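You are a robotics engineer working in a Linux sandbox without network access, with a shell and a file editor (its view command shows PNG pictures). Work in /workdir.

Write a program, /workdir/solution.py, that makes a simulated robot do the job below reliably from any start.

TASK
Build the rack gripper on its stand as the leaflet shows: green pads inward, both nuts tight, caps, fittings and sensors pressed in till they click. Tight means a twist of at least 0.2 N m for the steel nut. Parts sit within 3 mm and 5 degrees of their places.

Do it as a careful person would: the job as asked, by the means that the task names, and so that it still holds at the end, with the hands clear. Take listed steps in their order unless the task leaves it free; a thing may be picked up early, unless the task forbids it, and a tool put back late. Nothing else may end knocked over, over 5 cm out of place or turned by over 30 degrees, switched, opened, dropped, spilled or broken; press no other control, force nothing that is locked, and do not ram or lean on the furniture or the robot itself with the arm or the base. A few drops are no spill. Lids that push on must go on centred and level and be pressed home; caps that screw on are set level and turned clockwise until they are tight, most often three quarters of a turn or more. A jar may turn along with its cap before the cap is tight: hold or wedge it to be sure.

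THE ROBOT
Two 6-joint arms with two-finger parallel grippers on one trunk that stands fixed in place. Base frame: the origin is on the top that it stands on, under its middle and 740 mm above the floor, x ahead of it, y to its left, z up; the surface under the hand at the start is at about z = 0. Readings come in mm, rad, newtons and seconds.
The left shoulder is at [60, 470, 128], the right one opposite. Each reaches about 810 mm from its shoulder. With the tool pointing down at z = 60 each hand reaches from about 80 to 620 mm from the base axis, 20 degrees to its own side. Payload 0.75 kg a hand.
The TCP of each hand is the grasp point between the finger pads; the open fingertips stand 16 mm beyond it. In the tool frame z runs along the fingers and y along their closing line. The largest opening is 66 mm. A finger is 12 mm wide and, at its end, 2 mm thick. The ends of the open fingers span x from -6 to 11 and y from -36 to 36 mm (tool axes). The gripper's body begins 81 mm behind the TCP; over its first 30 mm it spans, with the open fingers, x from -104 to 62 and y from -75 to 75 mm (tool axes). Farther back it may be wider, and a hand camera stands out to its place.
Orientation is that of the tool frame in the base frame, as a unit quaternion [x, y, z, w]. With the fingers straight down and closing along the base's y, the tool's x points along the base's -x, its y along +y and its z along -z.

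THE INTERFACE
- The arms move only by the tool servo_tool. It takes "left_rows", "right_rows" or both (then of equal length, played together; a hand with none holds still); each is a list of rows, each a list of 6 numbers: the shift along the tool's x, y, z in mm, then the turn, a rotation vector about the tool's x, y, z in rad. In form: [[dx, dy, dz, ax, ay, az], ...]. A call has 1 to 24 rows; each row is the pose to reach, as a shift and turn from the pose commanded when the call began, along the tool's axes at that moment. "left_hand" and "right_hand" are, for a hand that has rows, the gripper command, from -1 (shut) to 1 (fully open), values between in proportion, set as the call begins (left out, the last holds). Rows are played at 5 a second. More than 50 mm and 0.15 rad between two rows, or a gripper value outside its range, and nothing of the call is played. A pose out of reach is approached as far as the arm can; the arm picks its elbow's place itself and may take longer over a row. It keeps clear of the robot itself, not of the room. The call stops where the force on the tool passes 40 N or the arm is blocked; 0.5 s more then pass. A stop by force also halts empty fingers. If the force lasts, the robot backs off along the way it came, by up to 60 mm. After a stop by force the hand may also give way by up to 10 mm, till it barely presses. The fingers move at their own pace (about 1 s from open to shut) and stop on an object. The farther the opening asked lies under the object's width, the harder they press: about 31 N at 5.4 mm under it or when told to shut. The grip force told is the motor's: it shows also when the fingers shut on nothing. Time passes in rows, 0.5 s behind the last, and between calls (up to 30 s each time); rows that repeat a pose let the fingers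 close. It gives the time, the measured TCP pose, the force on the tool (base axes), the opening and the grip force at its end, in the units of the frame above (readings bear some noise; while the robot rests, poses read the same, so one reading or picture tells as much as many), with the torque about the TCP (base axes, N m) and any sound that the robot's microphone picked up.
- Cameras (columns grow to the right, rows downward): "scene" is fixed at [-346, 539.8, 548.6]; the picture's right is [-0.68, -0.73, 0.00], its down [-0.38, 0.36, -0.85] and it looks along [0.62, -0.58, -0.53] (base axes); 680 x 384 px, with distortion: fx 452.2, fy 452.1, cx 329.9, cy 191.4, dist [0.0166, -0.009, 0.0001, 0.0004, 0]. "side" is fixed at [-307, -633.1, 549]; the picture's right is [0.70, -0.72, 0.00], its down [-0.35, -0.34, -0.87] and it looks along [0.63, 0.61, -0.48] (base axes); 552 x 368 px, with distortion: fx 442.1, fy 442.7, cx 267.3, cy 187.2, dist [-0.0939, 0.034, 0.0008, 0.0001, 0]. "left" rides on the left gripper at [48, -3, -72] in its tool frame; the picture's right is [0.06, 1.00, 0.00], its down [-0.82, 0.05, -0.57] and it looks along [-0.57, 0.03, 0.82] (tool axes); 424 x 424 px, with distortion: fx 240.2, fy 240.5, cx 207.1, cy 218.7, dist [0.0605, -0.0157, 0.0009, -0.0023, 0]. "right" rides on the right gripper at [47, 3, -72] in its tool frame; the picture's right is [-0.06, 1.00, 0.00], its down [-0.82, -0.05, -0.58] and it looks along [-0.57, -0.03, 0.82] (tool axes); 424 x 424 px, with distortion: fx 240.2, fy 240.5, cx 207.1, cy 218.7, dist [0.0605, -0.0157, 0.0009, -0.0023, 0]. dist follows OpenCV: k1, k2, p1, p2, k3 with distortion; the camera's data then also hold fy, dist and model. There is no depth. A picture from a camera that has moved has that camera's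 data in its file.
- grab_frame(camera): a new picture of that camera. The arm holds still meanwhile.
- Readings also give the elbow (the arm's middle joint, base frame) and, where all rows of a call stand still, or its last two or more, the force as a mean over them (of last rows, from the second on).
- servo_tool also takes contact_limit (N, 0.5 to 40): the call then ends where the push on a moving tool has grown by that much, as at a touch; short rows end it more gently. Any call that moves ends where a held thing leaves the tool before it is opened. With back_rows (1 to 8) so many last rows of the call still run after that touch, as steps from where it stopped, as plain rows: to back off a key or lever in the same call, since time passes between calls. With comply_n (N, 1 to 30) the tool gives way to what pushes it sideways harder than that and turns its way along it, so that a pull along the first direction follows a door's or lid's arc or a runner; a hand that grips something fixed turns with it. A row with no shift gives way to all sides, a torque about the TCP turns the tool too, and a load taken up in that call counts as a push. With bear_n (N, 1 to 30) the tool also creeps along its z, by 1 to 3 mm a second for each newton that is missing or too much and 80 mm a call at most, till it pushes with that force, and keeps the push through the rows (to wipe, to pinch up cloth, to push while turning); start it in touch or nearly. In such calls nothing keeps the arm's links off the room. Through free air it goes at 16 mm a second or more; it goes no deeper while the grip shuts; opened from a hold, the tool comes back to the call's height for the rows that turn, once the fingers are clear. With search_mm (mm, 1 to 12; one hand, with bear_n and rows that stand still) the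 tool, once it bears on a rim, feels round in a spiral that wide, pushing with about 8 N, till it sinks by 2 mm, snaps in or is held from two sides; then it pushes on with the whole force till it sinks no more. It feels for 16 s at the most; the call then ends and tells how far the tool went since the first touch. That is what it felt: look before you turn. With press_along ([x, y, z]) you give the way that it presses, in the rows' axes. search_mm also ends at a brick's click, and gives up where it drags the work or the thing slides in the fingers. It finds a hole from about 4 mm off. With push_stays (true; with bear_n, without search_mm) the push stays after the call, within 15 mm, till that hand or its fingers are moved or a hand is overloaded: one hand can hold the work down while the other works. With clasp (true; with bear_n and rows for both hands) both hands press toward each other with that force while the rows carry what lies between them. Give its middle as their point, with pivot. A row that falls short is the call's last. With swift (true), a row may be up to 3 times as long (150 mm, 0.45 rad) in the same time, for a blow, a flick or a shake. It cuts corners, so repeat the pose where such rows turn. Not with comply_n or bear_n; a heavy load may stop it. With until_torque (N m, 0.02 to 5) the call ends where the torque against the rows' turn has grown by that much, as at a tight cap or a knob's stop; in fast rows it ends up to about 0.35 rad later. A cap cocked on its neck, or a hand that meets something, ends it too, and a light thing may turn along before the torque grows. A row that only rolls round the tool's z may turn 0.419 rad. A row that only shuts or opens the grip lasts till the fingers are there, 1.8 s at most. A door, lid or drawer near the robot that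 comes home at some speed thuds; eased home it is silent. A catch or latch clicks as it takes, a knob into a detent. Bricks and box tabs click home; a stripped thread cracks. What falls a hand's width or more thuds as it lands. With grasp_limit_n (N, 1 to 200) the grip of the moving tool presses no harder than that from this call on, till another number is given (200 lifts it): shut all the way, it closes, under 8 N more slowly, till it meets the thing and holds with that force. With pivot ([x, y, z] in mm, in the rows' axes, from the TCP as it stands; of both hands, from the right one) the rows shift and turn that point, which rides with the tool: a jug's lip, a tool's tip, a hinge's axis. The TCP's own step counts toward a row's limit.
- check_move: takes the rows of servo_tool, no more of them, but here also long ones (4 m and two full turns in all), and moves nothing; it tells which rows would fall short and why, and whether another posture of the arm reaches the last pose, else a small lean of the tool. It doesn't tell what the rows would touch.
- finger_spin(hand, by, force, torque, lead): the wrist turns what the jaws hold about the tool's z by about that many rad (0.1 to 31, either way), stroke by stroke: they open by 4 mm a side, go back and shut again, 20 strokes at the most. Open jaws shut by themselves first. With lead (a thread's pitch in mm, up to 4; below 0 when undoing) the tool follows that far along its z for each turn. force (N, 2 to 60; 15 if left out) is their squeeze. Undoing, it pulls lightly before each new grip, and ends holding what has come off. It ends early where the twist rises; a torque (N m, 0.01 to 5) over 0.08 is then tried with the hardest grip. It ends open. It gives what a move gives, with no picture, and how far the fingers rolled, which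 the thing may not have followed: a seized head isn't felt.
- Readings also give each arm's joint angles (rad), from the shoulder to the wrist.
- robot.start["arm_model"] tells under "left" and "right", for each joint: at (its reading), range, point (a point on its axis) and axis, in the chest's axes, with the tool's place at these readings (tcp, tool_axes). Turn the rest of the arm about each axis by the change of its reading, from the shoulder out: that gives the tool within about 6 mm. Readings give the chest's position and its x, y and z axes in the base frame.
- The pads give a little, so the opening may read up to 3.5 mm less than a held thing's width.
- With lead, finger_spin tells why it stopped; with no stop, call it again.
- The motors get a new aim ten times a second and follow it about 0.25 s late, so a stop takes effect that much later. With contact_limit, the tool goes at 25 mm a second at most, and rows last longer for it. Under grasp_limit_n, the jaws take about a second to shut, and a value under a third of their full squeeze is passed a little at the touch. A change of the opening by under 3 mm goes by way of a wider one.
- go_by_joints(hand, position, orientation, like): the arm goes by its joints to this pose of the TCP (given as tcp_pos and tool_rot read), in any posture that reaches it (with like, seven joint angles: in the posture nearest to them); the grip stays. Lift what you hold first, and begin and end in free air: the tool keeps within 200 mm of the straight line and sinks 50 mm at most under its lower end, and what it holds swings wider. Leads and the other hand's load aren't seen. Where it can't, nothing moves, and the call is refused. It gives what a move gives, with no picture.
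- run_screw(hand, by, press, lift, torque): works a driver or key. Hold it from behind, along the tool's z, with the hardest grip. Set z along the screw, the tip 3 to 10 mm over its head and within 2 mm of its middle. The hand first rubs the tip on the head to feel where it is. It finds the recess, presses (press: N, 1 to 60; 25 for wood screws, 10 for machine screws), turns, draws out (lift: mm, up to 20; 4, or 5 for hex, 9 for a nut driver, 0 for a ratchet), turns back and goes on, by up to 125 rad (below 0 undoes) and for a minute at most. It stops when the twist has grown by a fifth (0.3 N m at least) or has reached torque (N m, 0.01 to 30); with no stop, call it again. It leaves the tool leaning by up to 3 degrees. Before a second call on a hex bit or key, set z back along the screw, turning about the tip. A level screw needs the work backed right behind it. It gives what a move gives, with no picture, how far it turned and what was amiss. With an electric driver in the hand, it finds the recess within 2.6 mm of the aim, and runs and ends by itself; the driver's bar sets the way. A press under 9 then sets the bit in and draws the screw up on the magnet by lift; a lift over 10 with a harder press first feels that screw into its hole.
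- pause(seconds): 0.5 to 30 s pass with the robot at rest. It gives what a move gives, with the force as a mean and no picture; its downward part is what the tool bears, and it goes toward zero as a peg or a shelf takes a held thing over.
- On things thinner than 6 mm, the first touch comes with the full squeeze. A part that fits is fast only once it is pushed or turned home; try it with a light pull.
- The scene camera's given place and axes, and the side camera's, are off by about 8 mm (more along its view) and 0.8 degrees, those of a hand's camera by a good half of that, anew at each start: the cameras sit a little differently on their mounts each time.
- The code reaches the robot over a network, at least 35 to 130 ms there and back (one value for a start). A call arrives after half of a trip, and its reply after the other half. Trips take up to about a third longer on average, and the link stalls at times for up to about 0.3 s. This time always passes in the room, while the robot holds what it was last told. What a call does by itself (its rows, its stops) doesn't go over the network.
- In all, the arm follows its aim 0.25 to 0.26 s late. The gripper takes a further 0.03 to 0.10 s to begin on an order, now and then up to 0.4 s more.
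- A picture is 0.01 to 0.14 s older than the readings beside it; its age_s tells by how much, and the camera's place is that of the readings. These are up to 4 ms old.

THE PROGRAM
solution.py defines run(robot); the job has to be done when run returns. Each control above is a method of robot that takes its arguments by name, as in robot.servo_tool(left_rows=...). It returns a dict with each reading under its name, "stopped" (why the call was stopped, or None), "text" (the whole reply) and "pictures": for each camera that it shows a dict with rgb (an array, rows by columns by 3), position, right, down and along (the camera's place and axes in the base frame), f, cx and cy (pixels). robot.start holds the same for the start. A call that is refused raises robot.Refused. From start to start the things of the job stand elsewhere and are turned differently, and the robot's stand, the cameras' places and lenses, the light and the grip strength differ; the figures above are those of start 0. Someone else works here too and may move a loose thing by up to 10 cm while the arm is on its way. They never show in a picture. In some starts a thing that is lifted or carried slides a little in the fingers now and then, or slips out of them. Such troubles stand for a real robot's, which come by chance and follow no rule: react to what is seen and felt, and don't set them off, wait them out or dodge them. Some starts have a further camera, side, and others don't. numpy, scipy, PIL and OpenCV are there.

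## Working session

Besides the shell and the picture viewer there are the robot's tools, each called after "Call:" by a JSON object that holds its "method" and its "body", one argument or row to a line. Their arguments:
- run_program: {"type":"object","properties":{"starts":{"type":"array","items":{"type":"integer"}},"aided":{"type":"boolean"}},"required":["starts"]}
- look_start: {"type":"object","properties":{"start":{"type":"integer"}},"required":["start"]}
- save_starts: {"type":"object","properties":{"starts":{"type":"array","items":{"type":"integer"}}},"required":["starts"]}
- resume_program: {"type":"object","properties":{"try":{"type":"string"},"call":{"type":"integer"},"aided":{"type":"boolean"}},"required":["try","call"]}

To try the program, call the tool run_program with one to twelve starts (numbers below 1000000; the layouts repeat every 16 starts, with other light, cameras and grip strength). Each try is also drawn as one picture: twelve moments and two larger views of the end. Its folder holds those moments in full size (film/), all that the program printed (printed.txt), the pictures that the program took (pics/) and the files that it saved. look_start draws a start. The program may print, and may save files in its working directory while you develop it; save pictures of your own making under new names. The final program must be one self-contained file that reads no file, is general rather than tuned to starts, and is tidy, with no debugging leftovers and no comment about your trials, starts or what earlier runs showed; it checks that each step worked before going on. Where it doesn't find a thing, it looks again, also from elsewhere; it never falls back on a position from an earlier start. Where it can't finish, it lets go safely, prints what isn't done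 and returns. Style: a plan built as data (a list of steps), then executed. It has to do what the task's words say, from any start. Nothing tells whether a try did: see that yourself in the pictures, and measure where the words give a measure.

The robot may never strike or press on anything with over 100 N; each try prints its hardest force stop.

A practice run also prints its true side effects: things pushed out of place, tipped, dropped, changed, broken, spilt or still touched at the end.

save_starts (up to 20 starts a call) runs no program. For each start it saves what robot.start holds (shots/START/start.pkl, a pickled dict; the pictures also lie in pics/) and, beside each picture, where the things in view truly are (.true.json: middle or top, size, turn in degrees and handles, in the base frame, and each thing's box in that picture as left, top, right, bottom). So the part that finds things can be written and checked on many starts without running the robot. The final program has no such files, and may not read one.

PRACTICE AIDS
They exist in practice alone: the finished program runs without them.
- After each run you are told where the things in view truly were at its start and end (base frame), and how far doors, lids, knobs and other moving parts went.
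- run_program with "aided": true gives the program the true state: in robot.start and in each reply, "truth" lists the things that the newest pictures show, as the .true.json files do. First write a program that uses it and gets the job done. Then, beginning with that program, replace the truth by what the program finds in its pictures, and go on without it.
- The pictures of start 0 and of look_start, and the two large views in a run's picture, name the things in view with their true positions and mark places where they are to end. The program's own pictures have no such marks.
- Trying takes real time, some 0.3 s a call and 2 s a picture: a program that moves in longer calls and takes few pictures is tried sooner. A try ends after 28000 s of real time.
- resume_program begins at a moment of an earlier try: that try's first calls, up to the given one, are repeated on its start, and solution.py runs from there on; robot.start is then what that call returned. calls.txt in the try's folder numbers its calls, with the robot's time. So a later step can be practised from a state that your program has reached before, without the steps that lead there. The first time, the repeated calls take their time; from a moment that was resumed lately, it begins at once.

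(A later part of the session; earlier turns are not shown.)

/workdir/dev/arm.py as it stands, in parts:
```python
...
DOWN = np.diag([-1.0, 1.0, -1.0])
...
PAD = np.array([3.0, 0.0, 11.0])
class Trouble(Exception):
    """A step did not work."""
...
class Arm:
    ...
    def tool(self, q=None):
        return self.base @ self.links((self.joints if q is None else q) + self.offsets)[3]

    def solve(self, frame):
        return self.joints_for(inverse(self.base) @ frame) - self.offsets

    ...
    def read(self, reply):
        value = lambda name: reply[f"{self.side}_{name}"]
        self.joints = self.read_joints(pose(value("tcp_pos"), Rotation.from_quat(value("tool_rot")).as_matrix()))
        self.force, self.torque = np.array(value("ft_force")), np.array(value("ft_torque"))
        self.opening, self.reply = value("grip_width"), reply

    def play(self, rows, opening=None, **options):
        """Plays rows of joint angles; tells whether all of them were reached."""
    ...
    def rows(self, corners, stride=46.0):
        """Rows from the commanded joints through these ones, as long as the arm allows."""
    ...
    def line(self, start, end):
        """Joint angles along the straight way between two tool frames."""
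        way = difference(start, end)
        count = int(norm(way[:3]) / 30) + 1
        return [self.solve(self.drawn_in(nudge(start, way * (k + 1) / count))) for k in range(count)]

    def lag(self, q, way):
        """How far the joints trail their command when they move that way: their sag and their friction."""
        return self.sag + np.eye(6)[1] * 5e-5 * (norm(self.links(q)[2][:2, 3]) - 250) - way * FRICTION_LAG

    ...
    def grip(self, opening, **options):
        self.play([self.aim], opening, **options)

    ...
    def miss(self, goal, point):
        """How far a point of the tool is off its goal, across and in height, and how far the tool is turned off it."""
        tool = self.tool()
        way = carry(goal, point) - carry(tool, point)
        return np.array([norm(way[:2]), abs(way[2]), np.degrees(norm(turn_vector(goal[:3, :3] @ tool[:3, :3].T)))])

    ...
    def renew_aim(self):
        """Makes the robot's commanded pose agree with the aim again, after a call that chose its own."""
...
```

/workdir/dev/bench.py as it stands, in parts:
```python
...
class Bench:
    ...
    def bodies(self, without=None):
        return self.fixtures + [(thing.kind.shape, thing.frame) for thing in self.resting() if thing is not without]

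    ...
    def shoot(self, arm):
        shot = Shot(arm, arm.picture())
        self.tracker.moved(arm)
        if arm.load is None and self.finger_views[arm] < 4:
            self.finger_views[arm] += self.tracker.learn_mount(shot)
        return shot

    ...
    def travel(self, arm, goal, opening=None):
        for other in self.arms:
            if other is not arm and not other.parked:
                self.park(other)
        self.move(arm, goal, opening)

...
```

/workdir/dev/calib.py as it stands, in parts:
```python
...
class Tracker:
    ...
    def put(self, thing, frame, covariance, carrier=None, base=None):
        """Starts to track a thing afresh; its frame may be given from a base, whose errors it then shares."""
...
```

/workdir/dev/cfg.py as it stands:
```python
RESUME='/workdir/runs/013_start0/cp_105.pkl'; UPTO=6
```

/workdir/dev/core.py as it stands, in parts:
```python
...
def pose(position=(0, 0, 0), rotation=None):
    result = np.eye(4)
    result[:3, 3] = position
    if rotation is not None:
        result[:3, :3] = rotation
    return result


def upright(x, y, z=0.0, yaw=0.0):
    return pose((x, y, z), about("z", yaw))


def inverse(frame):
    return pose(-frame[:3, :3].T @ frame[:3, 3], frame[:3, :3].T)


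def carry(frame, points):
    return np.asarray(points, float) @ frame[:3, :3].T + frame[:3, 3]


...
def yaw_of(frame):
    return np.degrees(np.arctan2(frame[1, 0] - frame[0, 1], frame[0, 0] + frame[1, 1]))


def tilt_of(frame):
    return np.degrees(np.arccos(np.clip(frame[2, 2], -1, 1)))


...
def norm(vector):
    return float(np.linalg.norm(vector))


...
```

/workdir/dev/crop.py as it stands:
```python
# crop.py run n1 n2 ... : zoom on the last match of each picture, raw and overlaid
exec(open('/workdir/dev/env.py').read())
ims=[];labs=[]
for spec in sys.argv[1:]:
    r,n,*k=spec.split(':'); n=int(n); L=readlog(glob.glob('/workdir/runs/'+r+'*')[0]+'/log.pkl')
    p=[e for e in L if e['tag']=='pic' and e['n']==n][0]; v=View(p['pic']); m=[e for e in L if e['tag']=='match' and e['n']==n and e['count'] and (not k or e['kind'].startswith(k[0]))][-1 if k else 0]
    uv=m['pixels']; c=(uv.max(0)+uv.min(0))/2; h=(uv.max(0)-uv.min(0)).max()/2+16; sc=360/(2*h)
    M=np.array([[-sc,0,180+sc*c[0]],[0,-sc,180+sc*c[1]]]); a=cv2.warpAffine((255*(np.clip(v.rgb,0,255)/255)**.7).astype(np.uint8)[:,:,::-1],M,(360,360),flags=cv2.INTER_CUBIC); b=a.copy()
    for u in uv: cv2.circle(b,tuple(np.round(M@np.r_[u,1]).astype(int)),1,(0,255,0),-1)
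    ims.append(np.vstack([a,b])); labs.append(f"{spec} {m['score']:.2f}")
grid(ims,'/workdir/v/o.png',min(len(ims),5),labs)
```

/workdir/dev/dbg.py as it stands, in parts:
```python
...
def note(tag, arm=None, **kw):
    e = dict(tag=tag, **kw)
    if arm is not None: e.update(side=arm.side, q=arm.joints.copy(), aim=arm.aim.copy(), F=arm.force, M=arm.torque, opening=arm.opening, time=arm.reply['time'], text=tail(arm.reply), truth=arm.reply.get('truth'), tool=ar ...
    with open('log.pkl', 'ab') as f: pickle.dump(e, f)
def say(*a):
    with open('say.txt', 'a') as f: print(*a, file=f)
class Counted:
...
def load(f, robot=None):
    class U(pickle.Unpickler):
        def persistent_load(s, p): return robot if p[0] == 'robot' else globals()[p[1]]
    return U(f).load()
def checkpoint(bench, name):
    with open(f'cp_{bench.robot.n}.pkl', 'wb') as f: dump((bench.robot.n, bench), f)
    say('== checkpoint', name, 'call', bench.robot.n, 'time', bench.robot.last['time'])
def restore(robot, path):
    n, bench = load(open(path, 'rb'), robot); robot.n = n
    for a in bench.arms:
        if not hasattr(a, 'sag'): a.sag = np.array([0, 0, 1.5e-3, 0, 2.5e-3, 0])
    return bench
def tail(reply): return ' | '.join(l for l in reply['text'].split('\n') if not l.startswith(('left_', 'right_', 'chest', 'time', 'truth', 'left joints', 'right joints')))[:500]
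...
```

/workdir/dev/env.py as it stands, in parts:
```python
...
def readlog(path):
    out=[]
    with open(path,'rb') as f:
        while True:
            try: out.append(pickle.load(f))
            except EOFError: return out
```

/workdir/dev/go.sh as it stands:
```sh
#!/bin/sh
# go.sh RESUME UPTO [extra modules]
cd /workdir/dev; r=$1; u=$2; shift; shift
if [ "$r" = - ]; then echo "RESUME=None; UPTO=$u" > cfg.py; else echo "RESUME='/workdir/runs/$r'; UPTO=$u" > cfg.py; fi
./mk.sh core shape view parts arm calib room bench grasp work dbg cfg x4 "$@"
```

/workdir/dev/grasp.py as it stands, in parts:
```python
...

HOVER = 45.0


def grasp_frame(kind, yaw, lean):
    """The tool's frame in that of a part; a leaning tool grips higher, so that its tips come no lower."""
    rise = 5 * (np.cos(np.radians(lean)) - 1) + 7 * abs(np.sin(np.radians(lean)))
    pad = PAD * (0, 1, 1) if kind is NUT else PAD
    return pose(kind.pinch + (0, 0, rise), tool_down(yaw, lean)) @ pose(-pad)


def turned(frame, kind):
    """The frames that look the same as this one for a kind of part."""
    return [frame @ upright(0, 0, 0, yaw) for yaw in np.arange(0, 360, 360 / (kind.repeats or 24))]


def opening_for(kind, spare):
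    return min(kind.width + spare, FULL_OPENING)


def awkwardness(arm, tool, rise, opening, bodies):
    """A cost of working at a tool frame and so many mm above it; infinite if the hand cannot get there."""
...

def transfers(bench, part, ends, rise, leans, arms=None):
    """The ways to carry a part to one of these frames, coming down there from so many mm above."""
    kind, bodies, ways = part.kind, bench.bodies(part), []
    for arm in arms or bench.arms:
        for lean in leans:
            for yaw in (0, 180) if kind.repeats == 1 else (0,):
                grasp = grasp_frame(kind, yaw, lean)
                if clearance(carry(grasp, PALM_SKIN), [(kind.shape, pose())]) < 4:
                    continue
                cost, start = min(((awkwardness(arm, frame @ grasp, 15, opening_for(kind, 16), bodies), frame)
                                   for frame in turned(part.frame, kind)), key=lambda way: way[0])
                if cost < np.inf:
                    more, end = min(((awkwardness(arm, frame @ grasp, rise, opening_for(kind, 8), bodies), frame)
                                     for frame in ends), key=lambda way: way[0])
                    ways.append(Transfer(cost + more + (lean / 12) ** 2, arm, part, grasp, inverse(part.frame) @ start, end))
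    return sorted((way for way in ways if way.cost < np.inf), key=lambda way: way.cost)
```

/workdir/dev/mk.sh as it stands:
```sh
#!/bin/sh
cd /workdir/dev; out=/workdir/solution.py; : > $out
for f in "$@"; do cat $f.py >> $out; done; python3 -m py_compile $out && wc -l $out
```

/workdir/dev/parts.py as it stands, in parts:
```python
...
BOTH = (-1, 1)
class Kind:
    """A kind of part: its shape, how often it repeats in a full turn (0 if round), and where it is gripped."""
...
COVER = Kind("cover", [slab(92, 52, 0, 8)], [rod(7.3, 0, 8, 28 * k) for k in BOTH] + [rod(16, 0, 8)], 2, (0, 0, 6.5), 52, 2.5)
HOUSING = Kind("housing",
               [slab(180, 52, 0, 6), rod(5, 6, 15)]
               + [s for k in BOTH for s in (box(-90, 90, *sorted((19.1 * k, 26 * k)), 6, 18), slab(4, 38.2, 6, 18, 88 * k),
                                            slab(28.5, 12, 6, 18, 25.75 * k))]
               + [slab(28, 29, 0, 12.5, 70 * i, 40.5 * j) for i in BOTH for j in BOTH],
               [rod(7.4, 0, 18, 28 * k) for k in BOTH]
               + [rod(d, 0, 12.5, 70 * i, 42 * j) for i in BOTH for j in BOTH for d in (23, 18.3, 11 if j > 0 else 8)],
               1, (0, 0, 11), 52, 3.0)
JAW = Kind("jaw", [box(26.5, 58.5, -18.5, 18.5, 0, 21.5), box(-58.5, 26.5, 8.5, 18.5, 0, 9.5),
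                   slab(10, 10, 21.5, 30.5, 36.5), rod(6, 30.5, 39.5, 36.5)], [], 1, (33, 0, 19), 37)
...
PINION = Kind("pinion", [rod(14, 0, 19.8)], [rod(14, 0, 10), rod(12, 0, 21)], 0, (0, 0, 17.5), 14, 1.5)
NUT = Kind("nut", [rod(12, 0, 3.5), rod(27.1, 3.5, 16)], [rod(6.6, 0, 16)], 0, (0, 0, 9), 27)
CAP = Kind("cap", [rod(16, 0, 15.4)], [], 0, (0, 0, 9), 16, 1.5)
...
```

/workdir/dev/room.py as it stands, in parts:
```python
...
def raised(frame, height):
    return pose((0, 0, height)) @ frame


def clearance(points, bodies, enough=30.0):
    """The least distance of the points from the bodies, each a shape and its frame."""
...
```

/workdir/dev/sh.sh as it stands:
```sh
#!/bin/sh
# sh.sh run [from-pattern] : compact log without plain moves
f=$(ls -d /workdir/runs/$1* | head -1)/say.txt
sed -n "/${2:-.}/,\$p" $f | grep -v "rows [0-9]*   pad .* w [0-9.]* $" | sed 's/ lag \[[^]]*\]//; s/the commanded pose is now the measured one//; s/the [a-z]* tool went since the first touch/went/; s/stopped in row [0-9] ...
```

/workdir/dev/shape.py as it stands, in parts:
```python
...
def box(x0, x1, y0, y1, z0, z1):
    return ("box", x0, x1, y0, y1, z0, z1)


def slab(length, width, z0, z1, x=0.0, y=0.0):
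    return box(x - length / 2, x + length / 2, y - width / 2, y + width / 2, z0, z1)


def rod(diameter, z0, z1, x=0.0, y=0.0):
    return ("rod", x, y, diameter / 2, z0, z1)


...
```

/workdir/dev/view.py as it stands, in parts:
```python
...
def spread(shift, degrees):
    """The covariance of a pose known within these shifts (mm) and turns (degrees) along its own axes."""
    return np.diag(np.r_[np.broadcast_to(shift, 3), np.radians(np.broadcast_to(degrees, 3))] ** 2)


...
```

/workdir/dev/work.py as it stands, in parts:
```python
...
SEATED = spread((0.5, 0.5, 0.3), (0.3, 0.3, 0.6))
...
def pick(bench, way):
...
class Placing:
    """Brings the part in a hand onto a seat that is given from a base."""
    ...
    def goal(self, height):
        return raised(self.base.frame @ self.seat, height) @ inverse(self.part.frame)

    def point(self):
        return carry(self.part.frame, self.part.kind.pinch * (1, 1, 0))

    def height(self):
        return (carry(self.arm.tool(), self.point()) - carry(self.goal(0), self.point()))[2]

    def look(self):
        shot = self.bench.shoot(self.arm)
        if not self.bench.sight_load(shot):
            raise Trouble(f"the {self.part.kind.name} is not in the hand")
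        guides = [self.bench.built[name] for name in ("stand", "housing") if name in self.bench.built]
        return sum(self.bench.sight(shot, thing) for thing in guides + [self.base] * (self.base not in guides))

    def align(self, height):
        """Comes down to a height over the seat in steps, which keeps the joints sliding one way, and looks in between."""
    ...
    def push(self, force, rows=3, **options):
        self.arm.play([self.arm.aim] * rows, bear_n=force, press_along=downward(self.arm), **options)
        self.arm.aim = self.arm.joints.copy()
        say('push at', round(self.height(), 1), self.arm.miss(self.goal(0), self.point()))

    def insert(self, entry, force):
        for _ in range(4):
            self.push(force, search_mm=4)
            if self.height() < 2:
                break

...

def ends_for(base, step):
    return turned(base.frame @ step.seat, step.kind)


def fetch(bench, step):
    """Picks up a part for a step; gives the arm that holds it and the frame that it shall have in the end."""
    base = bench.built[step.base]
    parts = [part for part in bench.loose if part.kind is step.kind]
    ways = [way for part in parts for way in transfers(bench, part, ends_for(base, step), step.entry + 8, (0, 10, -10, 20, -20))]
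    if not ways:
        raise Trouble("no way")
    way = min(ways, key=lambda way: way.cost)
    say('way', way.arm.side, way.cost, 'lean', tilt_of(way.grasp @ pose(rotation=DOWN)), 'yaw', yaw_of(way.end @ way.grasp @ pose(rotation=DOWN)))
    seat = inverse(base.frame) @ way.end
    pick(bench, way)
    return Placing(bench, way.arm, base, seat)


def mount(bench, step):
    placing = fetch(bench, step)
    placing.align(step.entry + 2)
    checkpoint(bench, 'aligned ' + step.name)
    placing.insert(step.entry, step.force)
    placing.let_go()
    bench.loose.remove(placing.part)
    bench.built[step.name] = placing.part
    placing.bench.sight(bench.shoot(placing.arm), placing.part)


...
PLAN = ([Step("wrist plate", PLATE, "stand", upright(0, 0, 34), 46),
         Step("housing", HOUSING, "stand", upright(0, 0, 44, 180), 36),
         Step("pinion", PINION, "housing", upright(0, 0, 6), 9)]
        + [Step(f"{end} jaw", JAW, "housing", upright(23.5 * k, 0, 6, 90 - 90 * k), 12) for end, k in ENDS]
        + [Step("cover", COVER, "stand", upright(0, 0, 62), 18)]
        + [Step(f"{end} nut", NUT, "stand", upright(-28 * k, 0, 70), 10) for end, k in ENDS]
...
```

```bash
cd /workdir/dev; python3 - <<'E'
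import re
s=open('parts.py').read()
a=s.index('HOUSING = '); b=s.index('JAW = ')
s=s[:a]+'''HOUSING = Kind("housing",
               [slab(180, 52, 0, 7.8), rod(4.9, 7.8, 15.6)]
               + [s for k in BOTH for s in (box(-90, 90, *sorted((19.1 * k, 26 * k)), 7.8, 18), slab(4.2, 38.2, 7.8, 18, 87.9 * k),
                                            slab(28.4, 11.8, 7.8, 18, 25.5 * k))]
               + [slab(27.6, 28.8, 0, 12.7, 69.8 * i, 40.4 * j) for i in BOTH for j in BOTH],
               [rod(7.4, 0, 18, 28 * k) for k in BOTH]
               + [rod(d, 0, 12.7, 70 * i, 42 * j) for i in BOTH for j in BOTH for d in (22.8, 18.1, 10.8 if j > 0 else 7.9)],
               1, (0, 0, 11), 52, 3.0)
'''+s[b:]
open('parts.py','w').write(s)
s=open('work.py').read()
a=s.index('    def insert('); b=s.index('def ends_for')
s=s[:a]+'''    def lower(self, floor=-1.5):
        """Comes down in short steps until the part stops."""
        stalls = 0
        while stalls < 2 and self.height() > floor + 1:
            before = self.height()
            self.arm.step(self.goal(max(before - 4, floor)), self.point())
            stalls = stalls + 1 if before - self.height() < 1 else 0
        say('lowered to', round(self.height(), 1), self.arm.miss(self.goal(0), self.point()))

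    def insert(self, depth):
        """Lowers the part and feels for the way in until it is less than some mm over its seat."""
        self.lower()
        for _ in range(4):
            if self.height() < depth:
                return True
            self.push(12, search_mm=4)
        return self.height() < depth

    def relax(self):
        """The command that bears the arm's own weight where it is."""
        arm = self.arm
        return arm.joints - arm.lag(arm.joints, 0.4 * np.sign(arm.solve(raised(arm.tool(), 3)) - arm.joints))

    def let_go(self, doubt=SEATED):
        arm, part = self.arm, self.part
        arm.play([self.relax()] * 3, opening_for(part.kind, 8))
        arm.load = None
        self.bench.tracker.put(part, self.seat, doubt, base=self.base)
        arm.play(arm.rows(arm.line(arm.tool(), raised(arm.tool(), 50)), 12))
        arm.renew_aim()


'''+s[b:]
s=s.replace('placing.insert(step.entry, step.force)','placing.insert(2.7)')
s=s.replace('upright(0, 0, 6), 9)','upright(0, 0, 8), 8)').replace('upright(23.5 * k, 0, 6, 90 - 90 * k), 12)','upright(23.5 * k, 0, 8, 90 - 90 * k), 10)')
open('work.py','w').write(s)
E
cat > x5.py <<'E'
def spin(arm, **kw):
    arm.read(arm.robot.finger_spin(hand=arm.side, **kw)); arm.aim = arm.joints.copy(); note('spin', arm)
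    say(f' {arm.robot.n} spin', kw, 'pad', np.round(carry(arm.tool(), PAD*(0,1,1)), 1), 'q5', arm.joints[5].round(2), 'F', arm.force, arm.torque, f'w {arm.opening}', 't', arm.reply['time'], tail(arm.reply))
def run(robot):
    robot = Counted(robot); b = restore(robot, RESUME)
    step = PLAN[6]
    say('#####', step.name)
    base = b.built['stand']
    ways = [w for p in b.loose if p.kind is NUT for w in transfers(b, p, ends_for(base, step), 18, (0,))]
    way = min(ways, key=lambda w: w.cost); say(way.arm.side, way.cost)
    seat = inverse(base.frame) @ way.end
    pick(b, way); pl = Placing(b, way.arm, base, seat); say('held', pl.part.frame[:3,3], 'tilt', tilt_of(pl.part.frame @ pose(rotation=DOWN)))
    pl.align(12); checkpoint(b, 'aligned nut')
    pl.lower(); pl.look(); checkpoint(b, 'lowered nut')
    arm = way.arm
    for k in range(3):
        spin(arm, by=6.28, lead=1.0, torque=0.3); say('height', pl.height())
        sh = b.shoot(arm); b.robot.grab_frame(camera='scene')
        say([t for t in b.robot.truth if t['name'] == 'steel nut'])
E
sh go.sh 014_start0/cp_271.pkl 0 x5
```

```text
1210 /workdir/solution.py
```

Call:
{"method": "resume_program", "body": {
  "try": "014_start0",
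  "call": 271,
  "aided": true
}}

```text
start 0: the program crashed; ended at 479 s after 0 calls; force stops 0; side effects: none; picture: runs/015_start0/film.png
truly, at the start (base frame, mm): wrist plate middle [326.0, 291.0, 5.0], turned 90.0 degrees; gripper housing middle [148.0, 258.0, 9.0], turned -8.0 degrees; brass pinion middle [415.0, 123.0, 11.0], turned 45.0 degrees; gripper cover middle [449.0, 315.0, 4.0], turned -9.0 degrees; toothed jaw middle [52.0, -212.0, 21.0], turned -155.0 degrees; gripper finger middle [413.0, -223.0, 40.0], turned 84.0 degrees; toothed jaw middle [527.0, -286.0, 21.0], turned 154.0 degrees; gripper finger middle [286.0, -163.0, 40.0], turned 125.0 degrees; steel nut middle [263.0, -384.0, 8.0], turned -147.0 degrees; finger cap middle [443.0, 17.0, 8.0], turned -137.0 degrees; air fitting middle [118.0, 107.0, 14.0], turned 63.0 degrees; jaw sensor middle [136.0, -38.0, 20.0], turned 119.0 degrees; steel nut middle [182.0, -135.0, 8.0], turned -54.0 degrees; finger cap middle [127.0, -114.0, 8.0], turned -100.0 degrees; air fitting middle [310.0, -267.0, 14.0], turned -112.0 degrees; jaw sensor middle [398.0, -329.0, 20.0], turned -81.0 degrees
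truly, at the end (base frame, mm): wrist plate middle [316.0, 39.0, 39.0], turned -90.0 degrees; gripper housing middle [315.0, 40.0, 53.0], turned -90.0 degrees; brass pinion middle [315.0, 40.0, 63.0], turned 133.0 degrees; gripper cover middle [316.0, 40.0, 66.0], turned -90.0 degrees; toothed jaw middle [316.0, 60.0, 73.0], turned 90.0 degrees; gripper finger middle [413.0, -223.0, 40.0], turned 84.0 degrees; toothed jaw middle [316.0, 14.0, 73.0], turned -90.0 degrees; gripper finger middle [286.0, -163.0, 40.0], turned 125.0 degrees; steel nut middle [263.0, -384.0, 8.0], turned -147.0 degrees; finger cap middle [443.0, 17.0, 8.0], turned -137.0 degrees; air fitting middle [118.0, 107.0, 14.0], turned 63.0 degrees; jaw sensor middle [136.0, -38.0, 20.0], turned 119.0 degrees; steel nut middle [182.0, -135.0, 8.0], turned -54.0 degrees; finger cap middle [127.0, -114.0, 8.0], turned -100.0 degrees; air fitting middle [310.0, -267.0, 14.0], turned -112.0 degrees; jaw sensor middle [398.0, -329.0, 20.0], turned -81.0 degrees
Traceback (most recent call last):
  File "solution.py", line 1201, in run
    way = min(ways, key=lambda w: w.cost); say(way.arm.side, way.cost)
ValueError: min() iterable argument is empty
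```

```bash
cd /workdir/dev; sh sh.sh 015 . 420
```

```text
##### left nut
```

```bash
cd /workdir/dev; cat >> env.py <<'E'
def loadcp(path):
    class U(pickle.Unpickler):
        def persistent_load(s, p): return None if p[0] == 'robot' else globals()[p[1]]
        def find_class(s, m, n): return globals()[n] if n in globals() and m.startswith('<') else super().find_class(m, n)
    return U(open('/workdir/runs/'+path,'rb')).load()[1]
E
cat > t1.py <<'E'
exec(open('/workdir/dev/env.py').read())
b=loadcp('014_start0/cp_271.pkl')
print([(p.kind.name,p.frame[:3,3]) for p in b.loose]); print([(k,p.frame[:3,3]) for k,p in b.built.items()])
step=PLAN[6]; base=b.built['stand']
for p in b.loose:
    if p.kind is NUT:
        for arm in b.arms:
            g=grasp_frame(NUT,0,0)
            print(arm.side,[round(awkwardness(arm,f@g,15,43,b.bodies(p)),1) for f in turned(p.frame,NUT)])
            print([round(awkwardness(arm,f@g,18,35,b.bodies(p)),1) for f in ends_for(base,step)])
E
python3 t1.py
```

```text
[('finger', array([ 413., -223.,    0.])), ('finger', array([ 286., -163.,    0.])), ('nut', array([ 263., -384.,    0.])), ('cap', array([443.,  17.,   0.])), ('fitting', array([118., 107.,   0.])), ('sensor', array([136., -38.,   0.])), ('nut', array([ 182., -135.,    0.])), ('cap', array([ 127., -114.,    0.])), ('fitting', array([ 310., -267.,    0.])), ('sensor', array([ 398., -329.,    0.]))]
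[('stand', array([314.85,  40.54,  -0.25])), ('wrist plate', array([314.71,  40.87,  33.81])), ('housing', array([314.72,  40.72,  45.25])), ('pinion', array([314.37,  41.11,  51.39])), ('left jaw', array([314.91,  64.69,  51.25])), ('right jaw', array([314.8 ,  16.81,  51.25])), ('cover', array([314.89,  40.34,  61.74]))]
left [inf, inf, inf, inf, inf, inf, inf, inf, inf, inf, inf, inf, inf, inf, inf, inf, inf, inf, inf, inf, inf, inf, inf, inf]
[np.float64(1.4), np.float64(2.5), inf, inf, np.float64(3.7), inf, np.float64(4.9), np.float64(7.4), inf, np.float64(3.4), np.float64(1.6), np.float64(1.3), np.float64(1.3), np.float64(1.3), np.float64(1.6), np.float64(2.9), inf, inf, np.float64(5.1), inf, np.float64(3.2), np.float64(1.6), np.float64(1.3), np.float64(1.3)]
right [inf, np.float64(1.9), 1.0, 1.0, 1.0, 1.0, 1.0, 1.0, 1.0, 1.0, 1.0, 1.0, 1.0, 1.0, 1.0, 1.0, 1.0, 1.0, 1.0, 1.0, 1.0, np.float64(1.1), np.float64(2.1), inf]
[inf, inf, inf, inf, inf, inf, inf, inf, inf, inf, inf, inf, inf, inf, inf, inf, inf, inf, inf, inf, inf, inf, inf, inf]
left [inf, inf, inf, inf, inf, inf, inf, inf, inf, inf, inf, inf, inf, inf, inf, inf, inf, inf, inf, inf, inf, inf, inf, inf]
[np.float64(1.4), np.float64(2.5), inf, inf, np.float64(3.7), inf, np.float64(4.9), np.float64(7.4), inf, np.float64(3.4), np.float64(1.6), np.float64(1.3), np.float64(1.3), np.float64(1.3), np.float64(1.6), np.float64(2.9), inf, inf, np.float64(5.1), inf, np.float64(3.2), np.float64(1.6), np.float64(1.3), np.float64(1.3)]
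right [1.0, 1.0, 1.0, 1.0, 1.0, 1.0, 1.0, 1.0, np.float64(1.0), 1.0, np.float64(1.1), 1.0, 1.0, 1.0, 1.0, 1.0, 1.0, 1.0, np.float64(1.2), np.float64(2.2), inf, inf, np.float64(1.9), 1.0]
[inf, inf, inf, inf, inf, inf, inf, inf, inf, inf, inf, inf, inf, inf, inf, inf, inf, inf, inf, inf, inf, inf, inf, inf]
```

```bash
cd /workdir/dev; python3 - <<'E'
s=open('grasp.py').read()
s=s.replace('''def transfers(bench, part, ends, rise, leans, arms=None):
    """The ways to carry a part to one of these frames, coming down there from so many mm above."""
    kind, bodies, ways = part.kind, bench.bodies(part), []
    for arm in arms or bench.arms:''','''def transfers(bench, part, ends, rise, leans, origin=None):
    """The ways to carry a part to one of these frames, coming down there from so many mm above; the best comes first."""
    kind, bodies, ways = part.kind, bench.bodies(part), []
    origin = part.frame if origin is None else origin
    for arm in bench.arms:''')
s=s.replace("for frame in turned(part.frame, kind)), key","for frame in turned(origin, kind)), key").replace("inverse(part.frame) @ start, end","inverse(origin) @ start, end")
s+='''

def free_spots(bench, part):
    """Frames on the table between the arms at which a part has room, the best first."""
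    bodies, size = bench.bodies(part), np.hypot(*np.maximum(part.kind.shape.high, -part.kind.shape.low)[:2])
    spots = [(x, y) for x in range(110, 480, 20) for y in range(-200, 201, 20)]
    rooms = [clearance(np.array([[x, y, z] for z in (5, 30, 60, 90)]), bodies, size + 55) - size for x, y in spots]
    merits = [room - 0.3 * max(max(np.hypot(*(spot - arm.shoulder[:2])) for arm in bench.arms) - 530, 0)
              for spot, room in zip(spots, rooms)]
    chosen = []
    for index in np.argsort(merits)[::-1]:
        if rooms[index] > 14 and len(chosen) < 6 and all(norm(np.subtract(spots[index], spot)) > 45 for spot in chosen):
            chosen.append(spots[index])
    return [upright(x, y, 0, yaw) for x, y in chosen for yaw in (range(0, 360 // part.kind.repeats, 45) if part.kind.repeats else (0,))]


def relay(bench, part, ends, rise, leans):
    """The best way to carry a part to a spot on the table from which it can be carried on to one of these frames."""
    best = None
    for spot in free_spots(bench, part):
        onward = transfers(bench, part, ends, rise, leans, spot)
        if onward and (best is None or onward[0].cost + 2 < best.cost):
            for way in transfers(bench, part, turned(spot, part.kind), 15, STEEP_LEANS)[:1]:
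                way.cost += onward[0].cost
                best = way if best is None or way.cost < best.cost else best
    return best
'''
s=s.replace("HOVER = 45.0\n","HOVER = 45.0\nLEANS = (0, 10, -10, 20, -20)\nSTEEP_LEANS = LEANS + (30, -30, 40, -40)\n")
open('grasp.py','w').write(s)
s=open('work.py').read()
a=s.index('def fetch('); b=s.index('def mount(')
s=s[:a]+'''def set_down(bench, arm, frame):
    placing = Placing(bench, arm, None, frame)
    bench.travel(arm, placing.goal(35))
    placing.look()
    for height in (20, 12, 6):
        arm.step(placing.goal(height), placing.point())
    placing.lower(-3)
    placing.let_go(spread((2, 2, 0.2), (0.05, 0.05, 2)))


def fetch(bench, step):
    """Picks up a part for a step, by way of a spot between the arms if need be."""
    base, leans = bench.built[step.base], (0,) if step.kind is NUT else LEANS
    parts = [part for part in bench.loose if part.kind is step.kind]
    for _ in range(3):
        ends = turned(base.frame @ step.seat, step.kind)
        ways = [way for part in parts for way in transfers(bench, part, ends, step.entry + 8, leans)]
        direct = bool(ways)
        ways = ways or [way for part in parts for way in [relay(bench, part, ends, step.entry + 8, leans)] if way]
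        if not ways:
            break
        way = min(ways, key=lambda way: way.cost)
        say('way', direct, way.arm.side, way.cost, 'lean', tilt_of(way.grasp @ pose(rotation=DOWN)), 'yaw', yaw_of(way.end @ way.grasp @ pose(rotation=DOWN)), way.end[:3, 3])
        seat = inverse(base.frame) @ way.end
        pick(bench, way)
        if direct:
            return Placing(bench, way.arm, base, seat)
        set_down(bench, way.arm, way.end)
    raise Trouble(f"no way was found to carry the {step.kind.name}")


'''+s[b:]
a=s.index('def ends_for('); b=s.index('def set_down(')
s=s[:a]+s[b:]
s=s.replace("raised(self.base.frame @ self.seat, height)","raised(self.base.frame @ self.seat if self.base else self.seat, height)")
s=s.replace("guides + [self.base] * (self.base not in guides))","guides + [self.base] * (self.base not in guides + [None]))")
open('work.py','w').write(s)
E
cat > x5.py <<'E'
def spin(arm, **kw):
    arm.read(arm.robot.finger_spin(hand=arm.side, **kw)); arm.aim = arm.joints.copy(); note('spin', arm)
    say(f' {arm.robot.n} spin', kw, 'pad', np.round(carry(arm.tool(), PAD*(0,1,1)), 1), 'q5', arm.joints[5].round(2), 'F', arm.force, arm.torque, f'w {arm.opening}', 't', arm.reply['time'], tail(arm.reply))
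def run(robot):
    robot = Counted(robot); b = restore(robot, RESUME)
    for n in ('left jaw', 'right jaw', 'pinion'): b.built[n].frame[2, 3] += 1
    step = PLAN[6]
    say('#####', step.name)
    t0 = time.time(); pl = fetch(b, step); say('held', pl.part.frame[:3,3], 'tilt', tilt_of(pl.part.frame @ pose(rotation=DOWN)))
    pl.align(12); checkpoint(b, 'aligned nut')
    pl.lower(); pl.look(); checkpoint(b, 'lowered nut')
    arm = pl.arm
    for k in range(3):
        spin(arm, by=6.28, lead=1.0, torque=0.3); say('height', pl.height())
        sh = b.shoot(arm); b.robot.grab_frame(camera='scene')
        say([t for t in b.robot.truth if t['name'] == 'steel nut'])
E
cat > t1.py <<'E'
exec(open('/workdir/dev/env.py').read())
b=loadcp('014_start0/cp_271.pkl')
step=PLAN[6]; base=b.built['stand']
for p in b.loose:
    if p.kind is NUT:
        t=time.time(); w=relay(b,p,turned(base.frame@step.seat,NUT),18,(0,)); print(w.cost,w.end[:3,3],time.time()-t)
E
python3 t1.py; sh go.sh 014_start0/cp_271.pkl 0 x5
```

```text
4.3004952991103735 [170.  40.   0.] 4.100348234176636
4.3004952991103735 [170.  40.   0.] 8.209280252456665
1249 /workdir/solution.py
```

Call:
{"method": "resume_program", "body": {
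  "try": "014_start0",
  "call": 271,
  "aided": true
}}

```text
start 0: the program crashed; ended at 503 s after 8 calls; force stops 0; side effects: none; picture: runs/016_start0/film.png
truly, at the start (base frame, mm): wrist plate middle [326.0, 291.0, 5.0], turned 90.0 degrees; gripper housing middle [148.0, 258.0, 9.0], turned -8.0 degrees; brass pinion middle [415.0, 123.0, 11.0], turned 45.0 degrees; gripper cover middle [449.0, 315.0, 4.0], turned -9.0 degrees; toothed jaw middle [52.0, -212.0, 21.0], turned -155.0 degrees; gripper finger middle [413.0, -223.0, 40.0], turned 84.0 degrees; toothed jaw middle [527.0, -286.0, 21.0], turned 154.0 degrees; gripper finger middle [286.0, -163.0, 40.0], turned 125.0 degrees; steel nut middle [263.0, -384.0, 8.0], turned -147.0 degrees; finger cap middle [443.0, 17.0, 8.0], turned -137.0 degrees; air fitting middle [118.0, 107.0, 14.0], turned 63.0 degrees; jaw sensor middle [136.0, -38.0, 20.0], turned 119.0 degrees; steel nut middle [182.0, -135.0, 8.0], turned -54.0 degrees; finger cap middle [127.0, -114.0, 8.0], turned -100.0 degrees; air fitting middle [310.0, -267.0, 14.0], turned -112.0 degrees; jaw sensor middle [398.0, -329.0, 20.0], turned -81.0 degrees
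truly, at the end (base frame, mm): wrist plate middle [316.0, 39.0, 39.0], turned -90.0 degrees; gripper housing middle [315.0, 40.0, 53.0], turned -90.0 degrees; brass pinion middle [315.0, 40.0, 63.0], turned 133.0 degrees; gripper cover middle [316.0, 40.0, 66.0], turned -90.0 degrees; toothed jaw middle [316.0, 60.0, 73.0], turned 90.0 degrees; gripper finger middle [413.0, -223.0, 40.0], turned 84.0 degrees; toothed jaw middle [316.0, 14.0, 73.0], turned -90.0 degrees; gripper finger middle [286.0, -163.0, 40.0], turned 125.0 degrees; steel nut middle [263.0, -384.0, 8.0], turned -147.0 degrees; finger cap middle [443.0, 17.0, 8.0], turned -137.0 degrees; air fitting middle [118.0, 107.0, 14.0], turned 63.0 degrees; jaw sensor middle [136.0, -38.0, 20.0], turned 119.0 degrees; steel nut middle [182.0, -135.0, 8.0], turned -54.0 degrees; finger cap middle [127.0, -114.0, 8.0], turned -100.0 degrees; air fitting middle [310.0, -267.0, 14.0], turned -112.0 degrees; jaw sensor middle [398.0, -329.0, 20.0], turned -81.0 degrees
Traceback (most recent call last):
  File "solution.py", line 1242, in run
    t0 = time.time(); pl = fetch(b, step); say('held', pl.part.frame[:3,3], 'tilt', tilt_of(pl.part.frame @ pose(rotation=DOWN)))
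                           ~~~~~^^^^^^^^^
  File "solution.py", line 1092, in fetch
    pick(bench, way)
    ~~~~^^^^^^^^^^^^
  File "solution.py", line 977, in pick
    raise Lost(f"the {kind.name} is not where it was")
<run_path>.Lost: the nut is not where it was
```

```bash
cd /workdir/dev; sh sh.sh 016 . 420 | grep -v "held wide"
```

```text
##### left nut
way False right 4.30218555134468 lean 0.0 yaw 0.0 [170.  40.   0.]
 273 r rows 23 open 43  pad [ 266.  -381.    70.6] F [0.8 0.9 6. ] w 42.8 
   275 see nut 0.49 n125 [ 1.8  0.7 -2.2] [-0.  -0.4  0.1]
   279 see nut 0.32 n140 [0.7 0.2 0.5] [0.2 0.  0.1]
```

```bash
cd /workdir/dev; python3 crop.py 016:275 016:279
```

```text
(no output)
```

View /workdir/v/o.png

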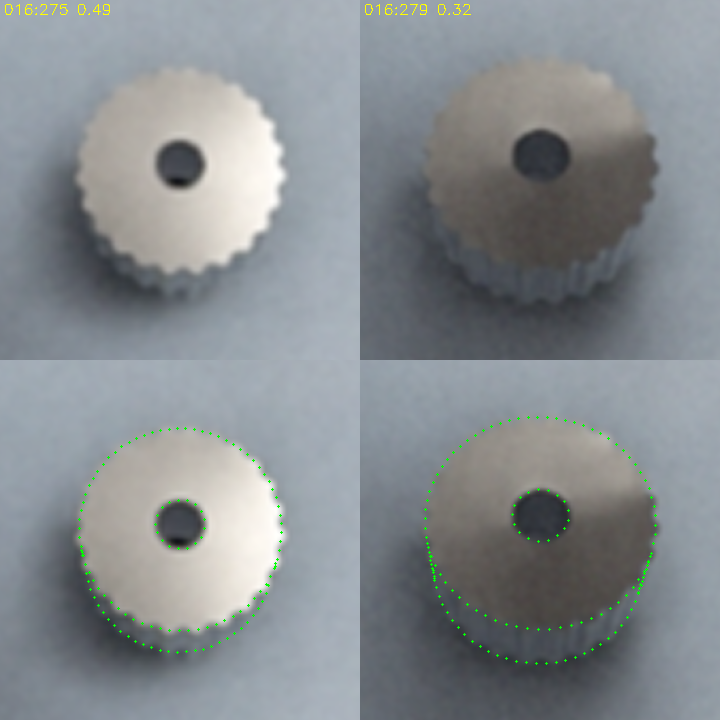

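```bash
cd /workdir/dev; sed -i 's/\[rod(6.6, 0, 16)\], 0/[rod(6.6, 0, 16)] * 4, 0/' parts.py; sh go.sh 014_start0/cp_271.pkl 0 x5
```

```text
1249 /workdir/solution.py
```

Call:
{"method": "resume_program", "body": {
  "try": "014_start0",
  "call": 271,
  "aided": true
}}

```text
start 0: the program ran to its end; ended at 728 s after 80 calls; force stops 0; side effects: rg nut0 is still touched; picture: runs/017_start0/film.png
truly, at the start (base frame, mm): wrist plate middle [326.0, 291.0, 5.0], turned 90.0 degrees; gripper housing middle [148.0, 258.0, 9.0], turned -8.0 degrees; brass pinion middle [415.0, 123.0, 11.0], turned 45.0 degrees; gripper cover middle [449.0, 315.0, 4.0], turned -9.0 degrees; toothed jaw middle [52.0, -212.0, 21.0], turned -155.0 degrees; gripper finger middle [413.0, -223.0, 40.0], turned 84.0 degrees; toothed jaw middle [527.0, -286.0, 21.0], turned 154.0 degrees; gripper finger middle [286.0, -163.0, 40.0], turned 125.0 degrees; steel nut middle [263.0, -384.0, 8.0], turned -147.0 degrees; finger cap middle [443.0, 17.0, 8.0], turned -137.0 degrees; air fitting middle [118.0, 107.0, 14.0], turned 63.0 degrees; jaw sensor middle [136.0, -38.0, 20.0], turned 119.0 degrees; steel nut middle [182.0, -135.0, 8.0], turned -54.0 degrees; finger cap middle [127.0, -114.0, 8.0], turned -100.0 degrees; air fitting middle [310.0, -267.0, 14.0], turned -112.0 degrees; jaw sensor middle [398.0, -329.0, 20.0], turned -81.0 degrees
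truly, at the end (base frame, mm): wrist plate middle [316.0, 39.0, 39.0], turned -90.0 degrees; gripper housing middle [315.0, 40.0, 53.0], turned -89.0 degrees; brass pinion middle [315.0, 40.0, 63.0], turned 135.0 degrees; gripper cover middle [314.0, 39.0, 66.0], turned -90.0 degrees; toothed jaw middle [314.0, 65.0, 73.0], turned 92.0 degrees; gripper finger middle [413.0, -223.0, 40.0], turned 84.0 degrees; toothed jaw middle [316.0, 15.0, 73.0], turned -89.0 degrees; gripper finger middle [286.0, -163.0, 40.0], turned 125.0 degrees; steel nut middle [315.0, 68.0, 83.0], turned 117.0 degrees; finger cap middle [443.0, 17.0, 8.0], turned -137.0 degrees; air fitting middle [118.0, 107.0, 14.0], turned 63.0 degrees; jaw sensor middle [136.0, -38.0, 20.0], turned 119.0 degrees; steel nut middle [182.0, -135.0, 8.0], turned -54.0 degrees; finger cap middle [127.0, -114.0, 8.0], turned -100.0 degrees; air fitting middle [310.0, -267.0, 14.0], turned -112.0 degrees; jaw sensor middle [398.0, -329.0, 20.0], turned -81.0 degrees
```

```bash
cd /workdir/dev; sh sh.sh 017 . 420 | grep -v "held wide"
```

```text
##### left nut
way False right 4.30218555134468 lean 0.0 yaw 0.0 [170.  40.   0.]
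 273 r rows 23 open 43  pad [ 265.7 -380.4   71.2] F [0.5 1.5 6. ] w 42.8 
   275 see nut 0.62 n178 [ 1.9  0.7 -2.1] [-0.  -0.4  0.1]
   279 see nut 0.44 n191 [0.5 0.2 0.8] [0.2 0.1 0. ]
pick miss [0.91 0.99 0.73]
   285 see nut 0.47 n191 [-0.1 -0.   1.2] [0.1 0.1 0. ]
 286 r rows 6 open 0  pad [ 262.8 -382.     6.4] F [-2.7  0.3  1.7] w 26.0 
   289 see nut held 0.51 n135 [ 0.2 -0.1  0. ] [ 0.3 -0.4 -0. ]
   292 see nut held 0.41 n135 [-0.1 -0.   0.1] [ 0.1 -0.2 -0. ]
   292 see stand 0.59 n68 [-0.2 -0.8 -1.6] [ 0.2 -0.1 -0.2]
   292 see housing 0.69 n81 [-0.  -1.9  1.7] [-0.5  0.   0. ]
lowered to -1.4 [0.68 1.37 0.4 ]
 300 r rows 3 open 35  pad [168.1  40.2   6.9] F [-0.7 -7.3 -3.3] w 35.0 
way True left 2.3014907308074863 lean 0.0 yaw 75.00421814023687 [314.8   68.61  69.75]
 304 l rows 15 open 43  pad [166.2  37.4  70.4] F [ 1.2 -3.5  5.4] w 43.0 
   306 see nut 0.61 n192 [-0.4 -3.1 -2.7] [0.2 0.1 0. ]
   310 see nut 0.51 n193 [ 0.  -0.2  0.5] [ 0.  0. -0.]
pick miss [0.52 0.67 0.24]
   316 see nut 0.53 n192 [-0.1  0.1  0. ] [ 0.1 -0.  -0. ]
 317 l rows 6 open 0  pad [166.9  35.9   9.6] F [-1.2  6.1  2.5] w 26.0 
   320 see nut held 0.51 n137 [ 0.4  0.2 -0.5] [-0.  -0.6  0. ]
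held [-0.6   0.12 20.9 ] tilt 0.6506213223041479
   323 see nut held 0.55 n137 [ 0.   0.  -0.1] [ 0.  -0.1  0. ]
   323 see stand 0.85 n90 [-0.1 -0.3  0.3] [-0.1  0.   0.1]
   323 see housing 0.68 n53 [ 0.5  0.3 -0.4] [ 0.  -0.2 -0. ]
   327 see nut held 0.57 n137 [-0.1 -0.   0. ] [-0.   0.1 -0. ]
   327 see stand 0.92 n72 [0.1 0.1 0.4] [0. 0. 0.]
   327 see housing 0.61 n39 [ 0.3  0.3 -0. ] [-0.  -0.1 -0.1]
align miss [0.91 0.35 0.19]
== checkpoint aligned nut call 331 time 569.9
lowered to 3.6 [0.76 3.62 0.64]
   339 see nut held 0.03 n134 [-0.1 -0.  -0. ] [-0. -0. -0.]
   339 see stand 0.88 n70 [ 0.3  0.1 -0.1] [ 0.  -0.1  0.1]
   339 see housing 0.63 n27 [0.4 0.3 0.1] [-0.  -0.  -0.1]
== checkpoint lowered nut call 339 time 576.9
 340 spin {'by': 6.28, 'lead': 1.0, 'torque': 0.3} pad [315.7  68.9  82.8] q5 2.64 F [ 0.7 -3.2 -0.4] [0.28 0.02 0.04] w 26.2 t 623.5 fingers rolled: 5.306 | strokes: 7 | stopped: the arm has no room for the strokes
height 6.597432806353268
[{'name': 'steel nut', 'centre': [315.0, 68.0, 84.0], 'size': [27.0, 27.0, 16.0], 'yaw': 121.0, 'tilt': 0, 'foot_top_z': [75.0, 92.0]}, {'name': 'steel nut', 'centre': [182.0, -135.0, 8.0], 'size': [27.0, 27.0, 16.0], 'yaw': -54.0, 'tilt': 0, 'foot_top_z': [0.0, 16.0]}]
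 344 spin {'by': 6.28, 'lead': 1.0, 'torque': 0.3} pad [314.2  68.9  77.3] q5 3.06 F [-2.   4.3 -1.6] [-0.24 -0.25 -0.03] w 65.5 t 696.6 fingers rolled: 0.052 | strokes: 3
height 1.1872468905122986
[{'name': 'steel nut', 'centre': [315.0, 68.0, 83.0], 'size': [27.0, 27.0, 16.0], 'yaw': 119.0, 'tilt': 0, 'foot_top_z': [75.0, 91.0]}, {'name': 'steel nut', 'centre': [182.0, -135.0, 8.0], 'size': [27.0, 27.0, 16.0], 'yaw': -54.0, 'tilt': 0, 'foot_top_z': [0.0, 16.0]}]
 348 spin {'by': 6.28, 'lead': 1.0, 'torque': 0.3} pad [315.1  69.   79.7] q5 3.06 F [ 5.7 -6.2  3.5] [0.21 0.26 0.06] w 25.5 t 726.8 fingers rolled: 0.052 | strokes: 3 | stopped: the arm has no room for the strokes
height 3.574808547897547
[{'name': 'steel nut', 'centre': [315.0, 68.0, 83.0], 'size': [27.0, 27.0, 16.0], 'yaw': 117.0, 'tilt': 0, 'foot_top_z': [75.0, 92.0]}, {'name': 'steel nut', 'centre': [182.0, -135.0, 8.0], 'size': [27.0, 27.0, 16.0], 'yaw': -54.0, 'tilt': 0, 'foot_top_z': [0.0, 16.0]}]
```

```bash
cd /workdir/dev; sed -n '/aligned nut/,$p' ../runs/017_start0/say.txt | grep rows | cut -c1-200; python3 - <<'E'
exec(open('/workdir/dev/env.py').read())
L=readlog('/workdir/runs/017_start0/log.pkl')
for e in L:
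    if e.get('n',0)>=331 and 'q' in e: print(e['n'],e['tag'],e['q'],e['time'],e['opening'])
E
python3 sv.py 017 327 339 342 346 -r -g
```

```text
 332 l rows 2   pad [314.   65.2  89. ] lag [ 0  7 -4  2  5 -3] F [ 4.  -5.9 10.6] w 26.0 
 333 l rows 2   pad [314.1  64.   87.8] lag [ -1   7 -15  -6  12   1] F [  5.6 -10.7  14.6] w 26.0 
 334 l rows 2   pad [313.8  63.5  87. ] lag [ -2   3 -18 -10   8   2] F [  7.5 -13.3  16.6] w 26.0 
 335 l rows 2   pad [313.3  65.5  84. ] lag [ -4  -5  -9 -11 -14   2] F [ 3.5 -8.9 10.7] w 25.3 
 336 l rows 2   pad [313.4  65.5  83.9] lag [ -6 -13  -9  -8   4   0] F [ 0.6 -4.7 16.7] w 25.3 
 337 l rows 2   pad [313.4  65.5  83.4] lag [ -5 -22  -7  -4   3   0] F [-1.  -1.4 18.9] w 25.3 
331 play [-1.    0.45  1.36 -0.01  1.32 -2.27] 569.9 26.0
332 play [-1.    0.45  1.37 -0.02  1.31 -2.27] 570.9 26.0
333 play [-1.01  0.45  1.37 -0.02  1.3  -2.26] 571.9 26.0
334 play [-1.01  0.45  1.38 -0.01  1.29 -2.27] 572.8 26.0
335 play [-1.01  0.45  1.39 -0.01  1.28 -2.27] 573.8 25.3
336 play [-1.01  0.45  1.39 -0.01  1.28 -2.27] 574.8 25.3
337 play [-1.01  0.45  1.39 -0.02  1.28 -2.26] 575.8 25.3
339 pic [-1.01  0.45  1.39 -0.02  1.28 -2.26] 576.9 25.3
340 spin [-1.    0.47  1.35 -0.02  1.33  2.64] 623.5 26.2
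342 pic [-1.    0.47  1.35 -0.02  1.33  2.64] 624.5 26.0
344 spin [-1.01  0.51  1.32  0.    1.37  3.06] 696.6 65.5
346 pic [-1.01  0.51  1.32  0.    1.37  3.06] 697.7 65.5
348 spin [-1.01  0.5   1.31  0.01  1.37  3.06] 726.8 25.5
350 pic [-1.01  0.5   1.31  0.01  1.37  3.06] 727.9 25.3
```

View /workdir/v/o.png

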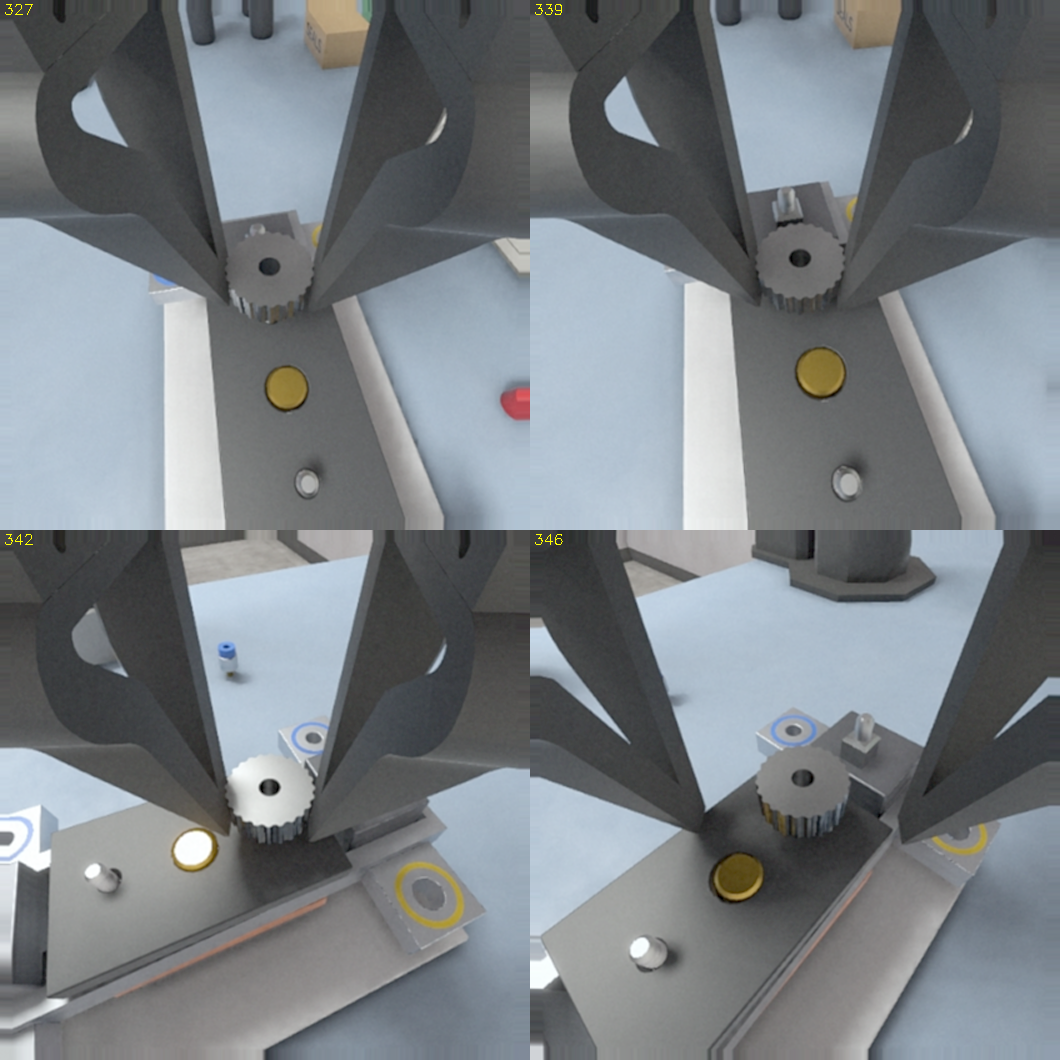

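```bash
cd /workdir/dev; cat > x5.py <<'E'
def roll(arm, to, **options):
    count = int(abs(to - arm.aim[5]) / options.pop('pace', 0.4)) + 1
    rows = list(np.linspace(arm.aim, np.r_[arm.aim[:5], to], count + 1)[1:])
    ok = arm.play(rows + rows[-1:], **options); say('    q5', arm.joints[5].round(3), 'M', arm.torque, 't', arm.reply['time'])
    return ok
def nuts(b):
    b.robot.grab_frame(camera='scene'); say([(t['centre'], t['yaw'], t['tilt'], t['foot_top_z']) for t in b.robot.truth if t['name'] in ('steel nut', 'toothed jaw') and t['centre'][2] > 50])
def run(robot):
    robot = Counted(robot); b = restore(robot, RESUME)
    arm = b.arms[0]; base = b.built['stand']
    seat = PLAN[6].seat
    pl = Placing(b, arm, base, seat @ upright(0, 0, 0, yaw_of(inverse(base.frame @ seat) @ arm.tool() @ arm.load.frame)))
    pl.lower(5); nuts(b)
    for k in range(9):
        roll(arm, -2.85)
        if k: arm.grip(0)
        ok = roll(arm, 2.85, until_torque=0.3); nuts(b); say('height', pl.height())
        if not ok: break
        arm.grip(33)
    checkpoint(b, 'tight')
    for k in range(4):
        roll(arm, arm.aim[5] + 0.03)
    nuts(b)
E
sh go.sh 017_start0/cp_331.pkl 0 x5
```

```text
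1256 /workdir/solution.py
```

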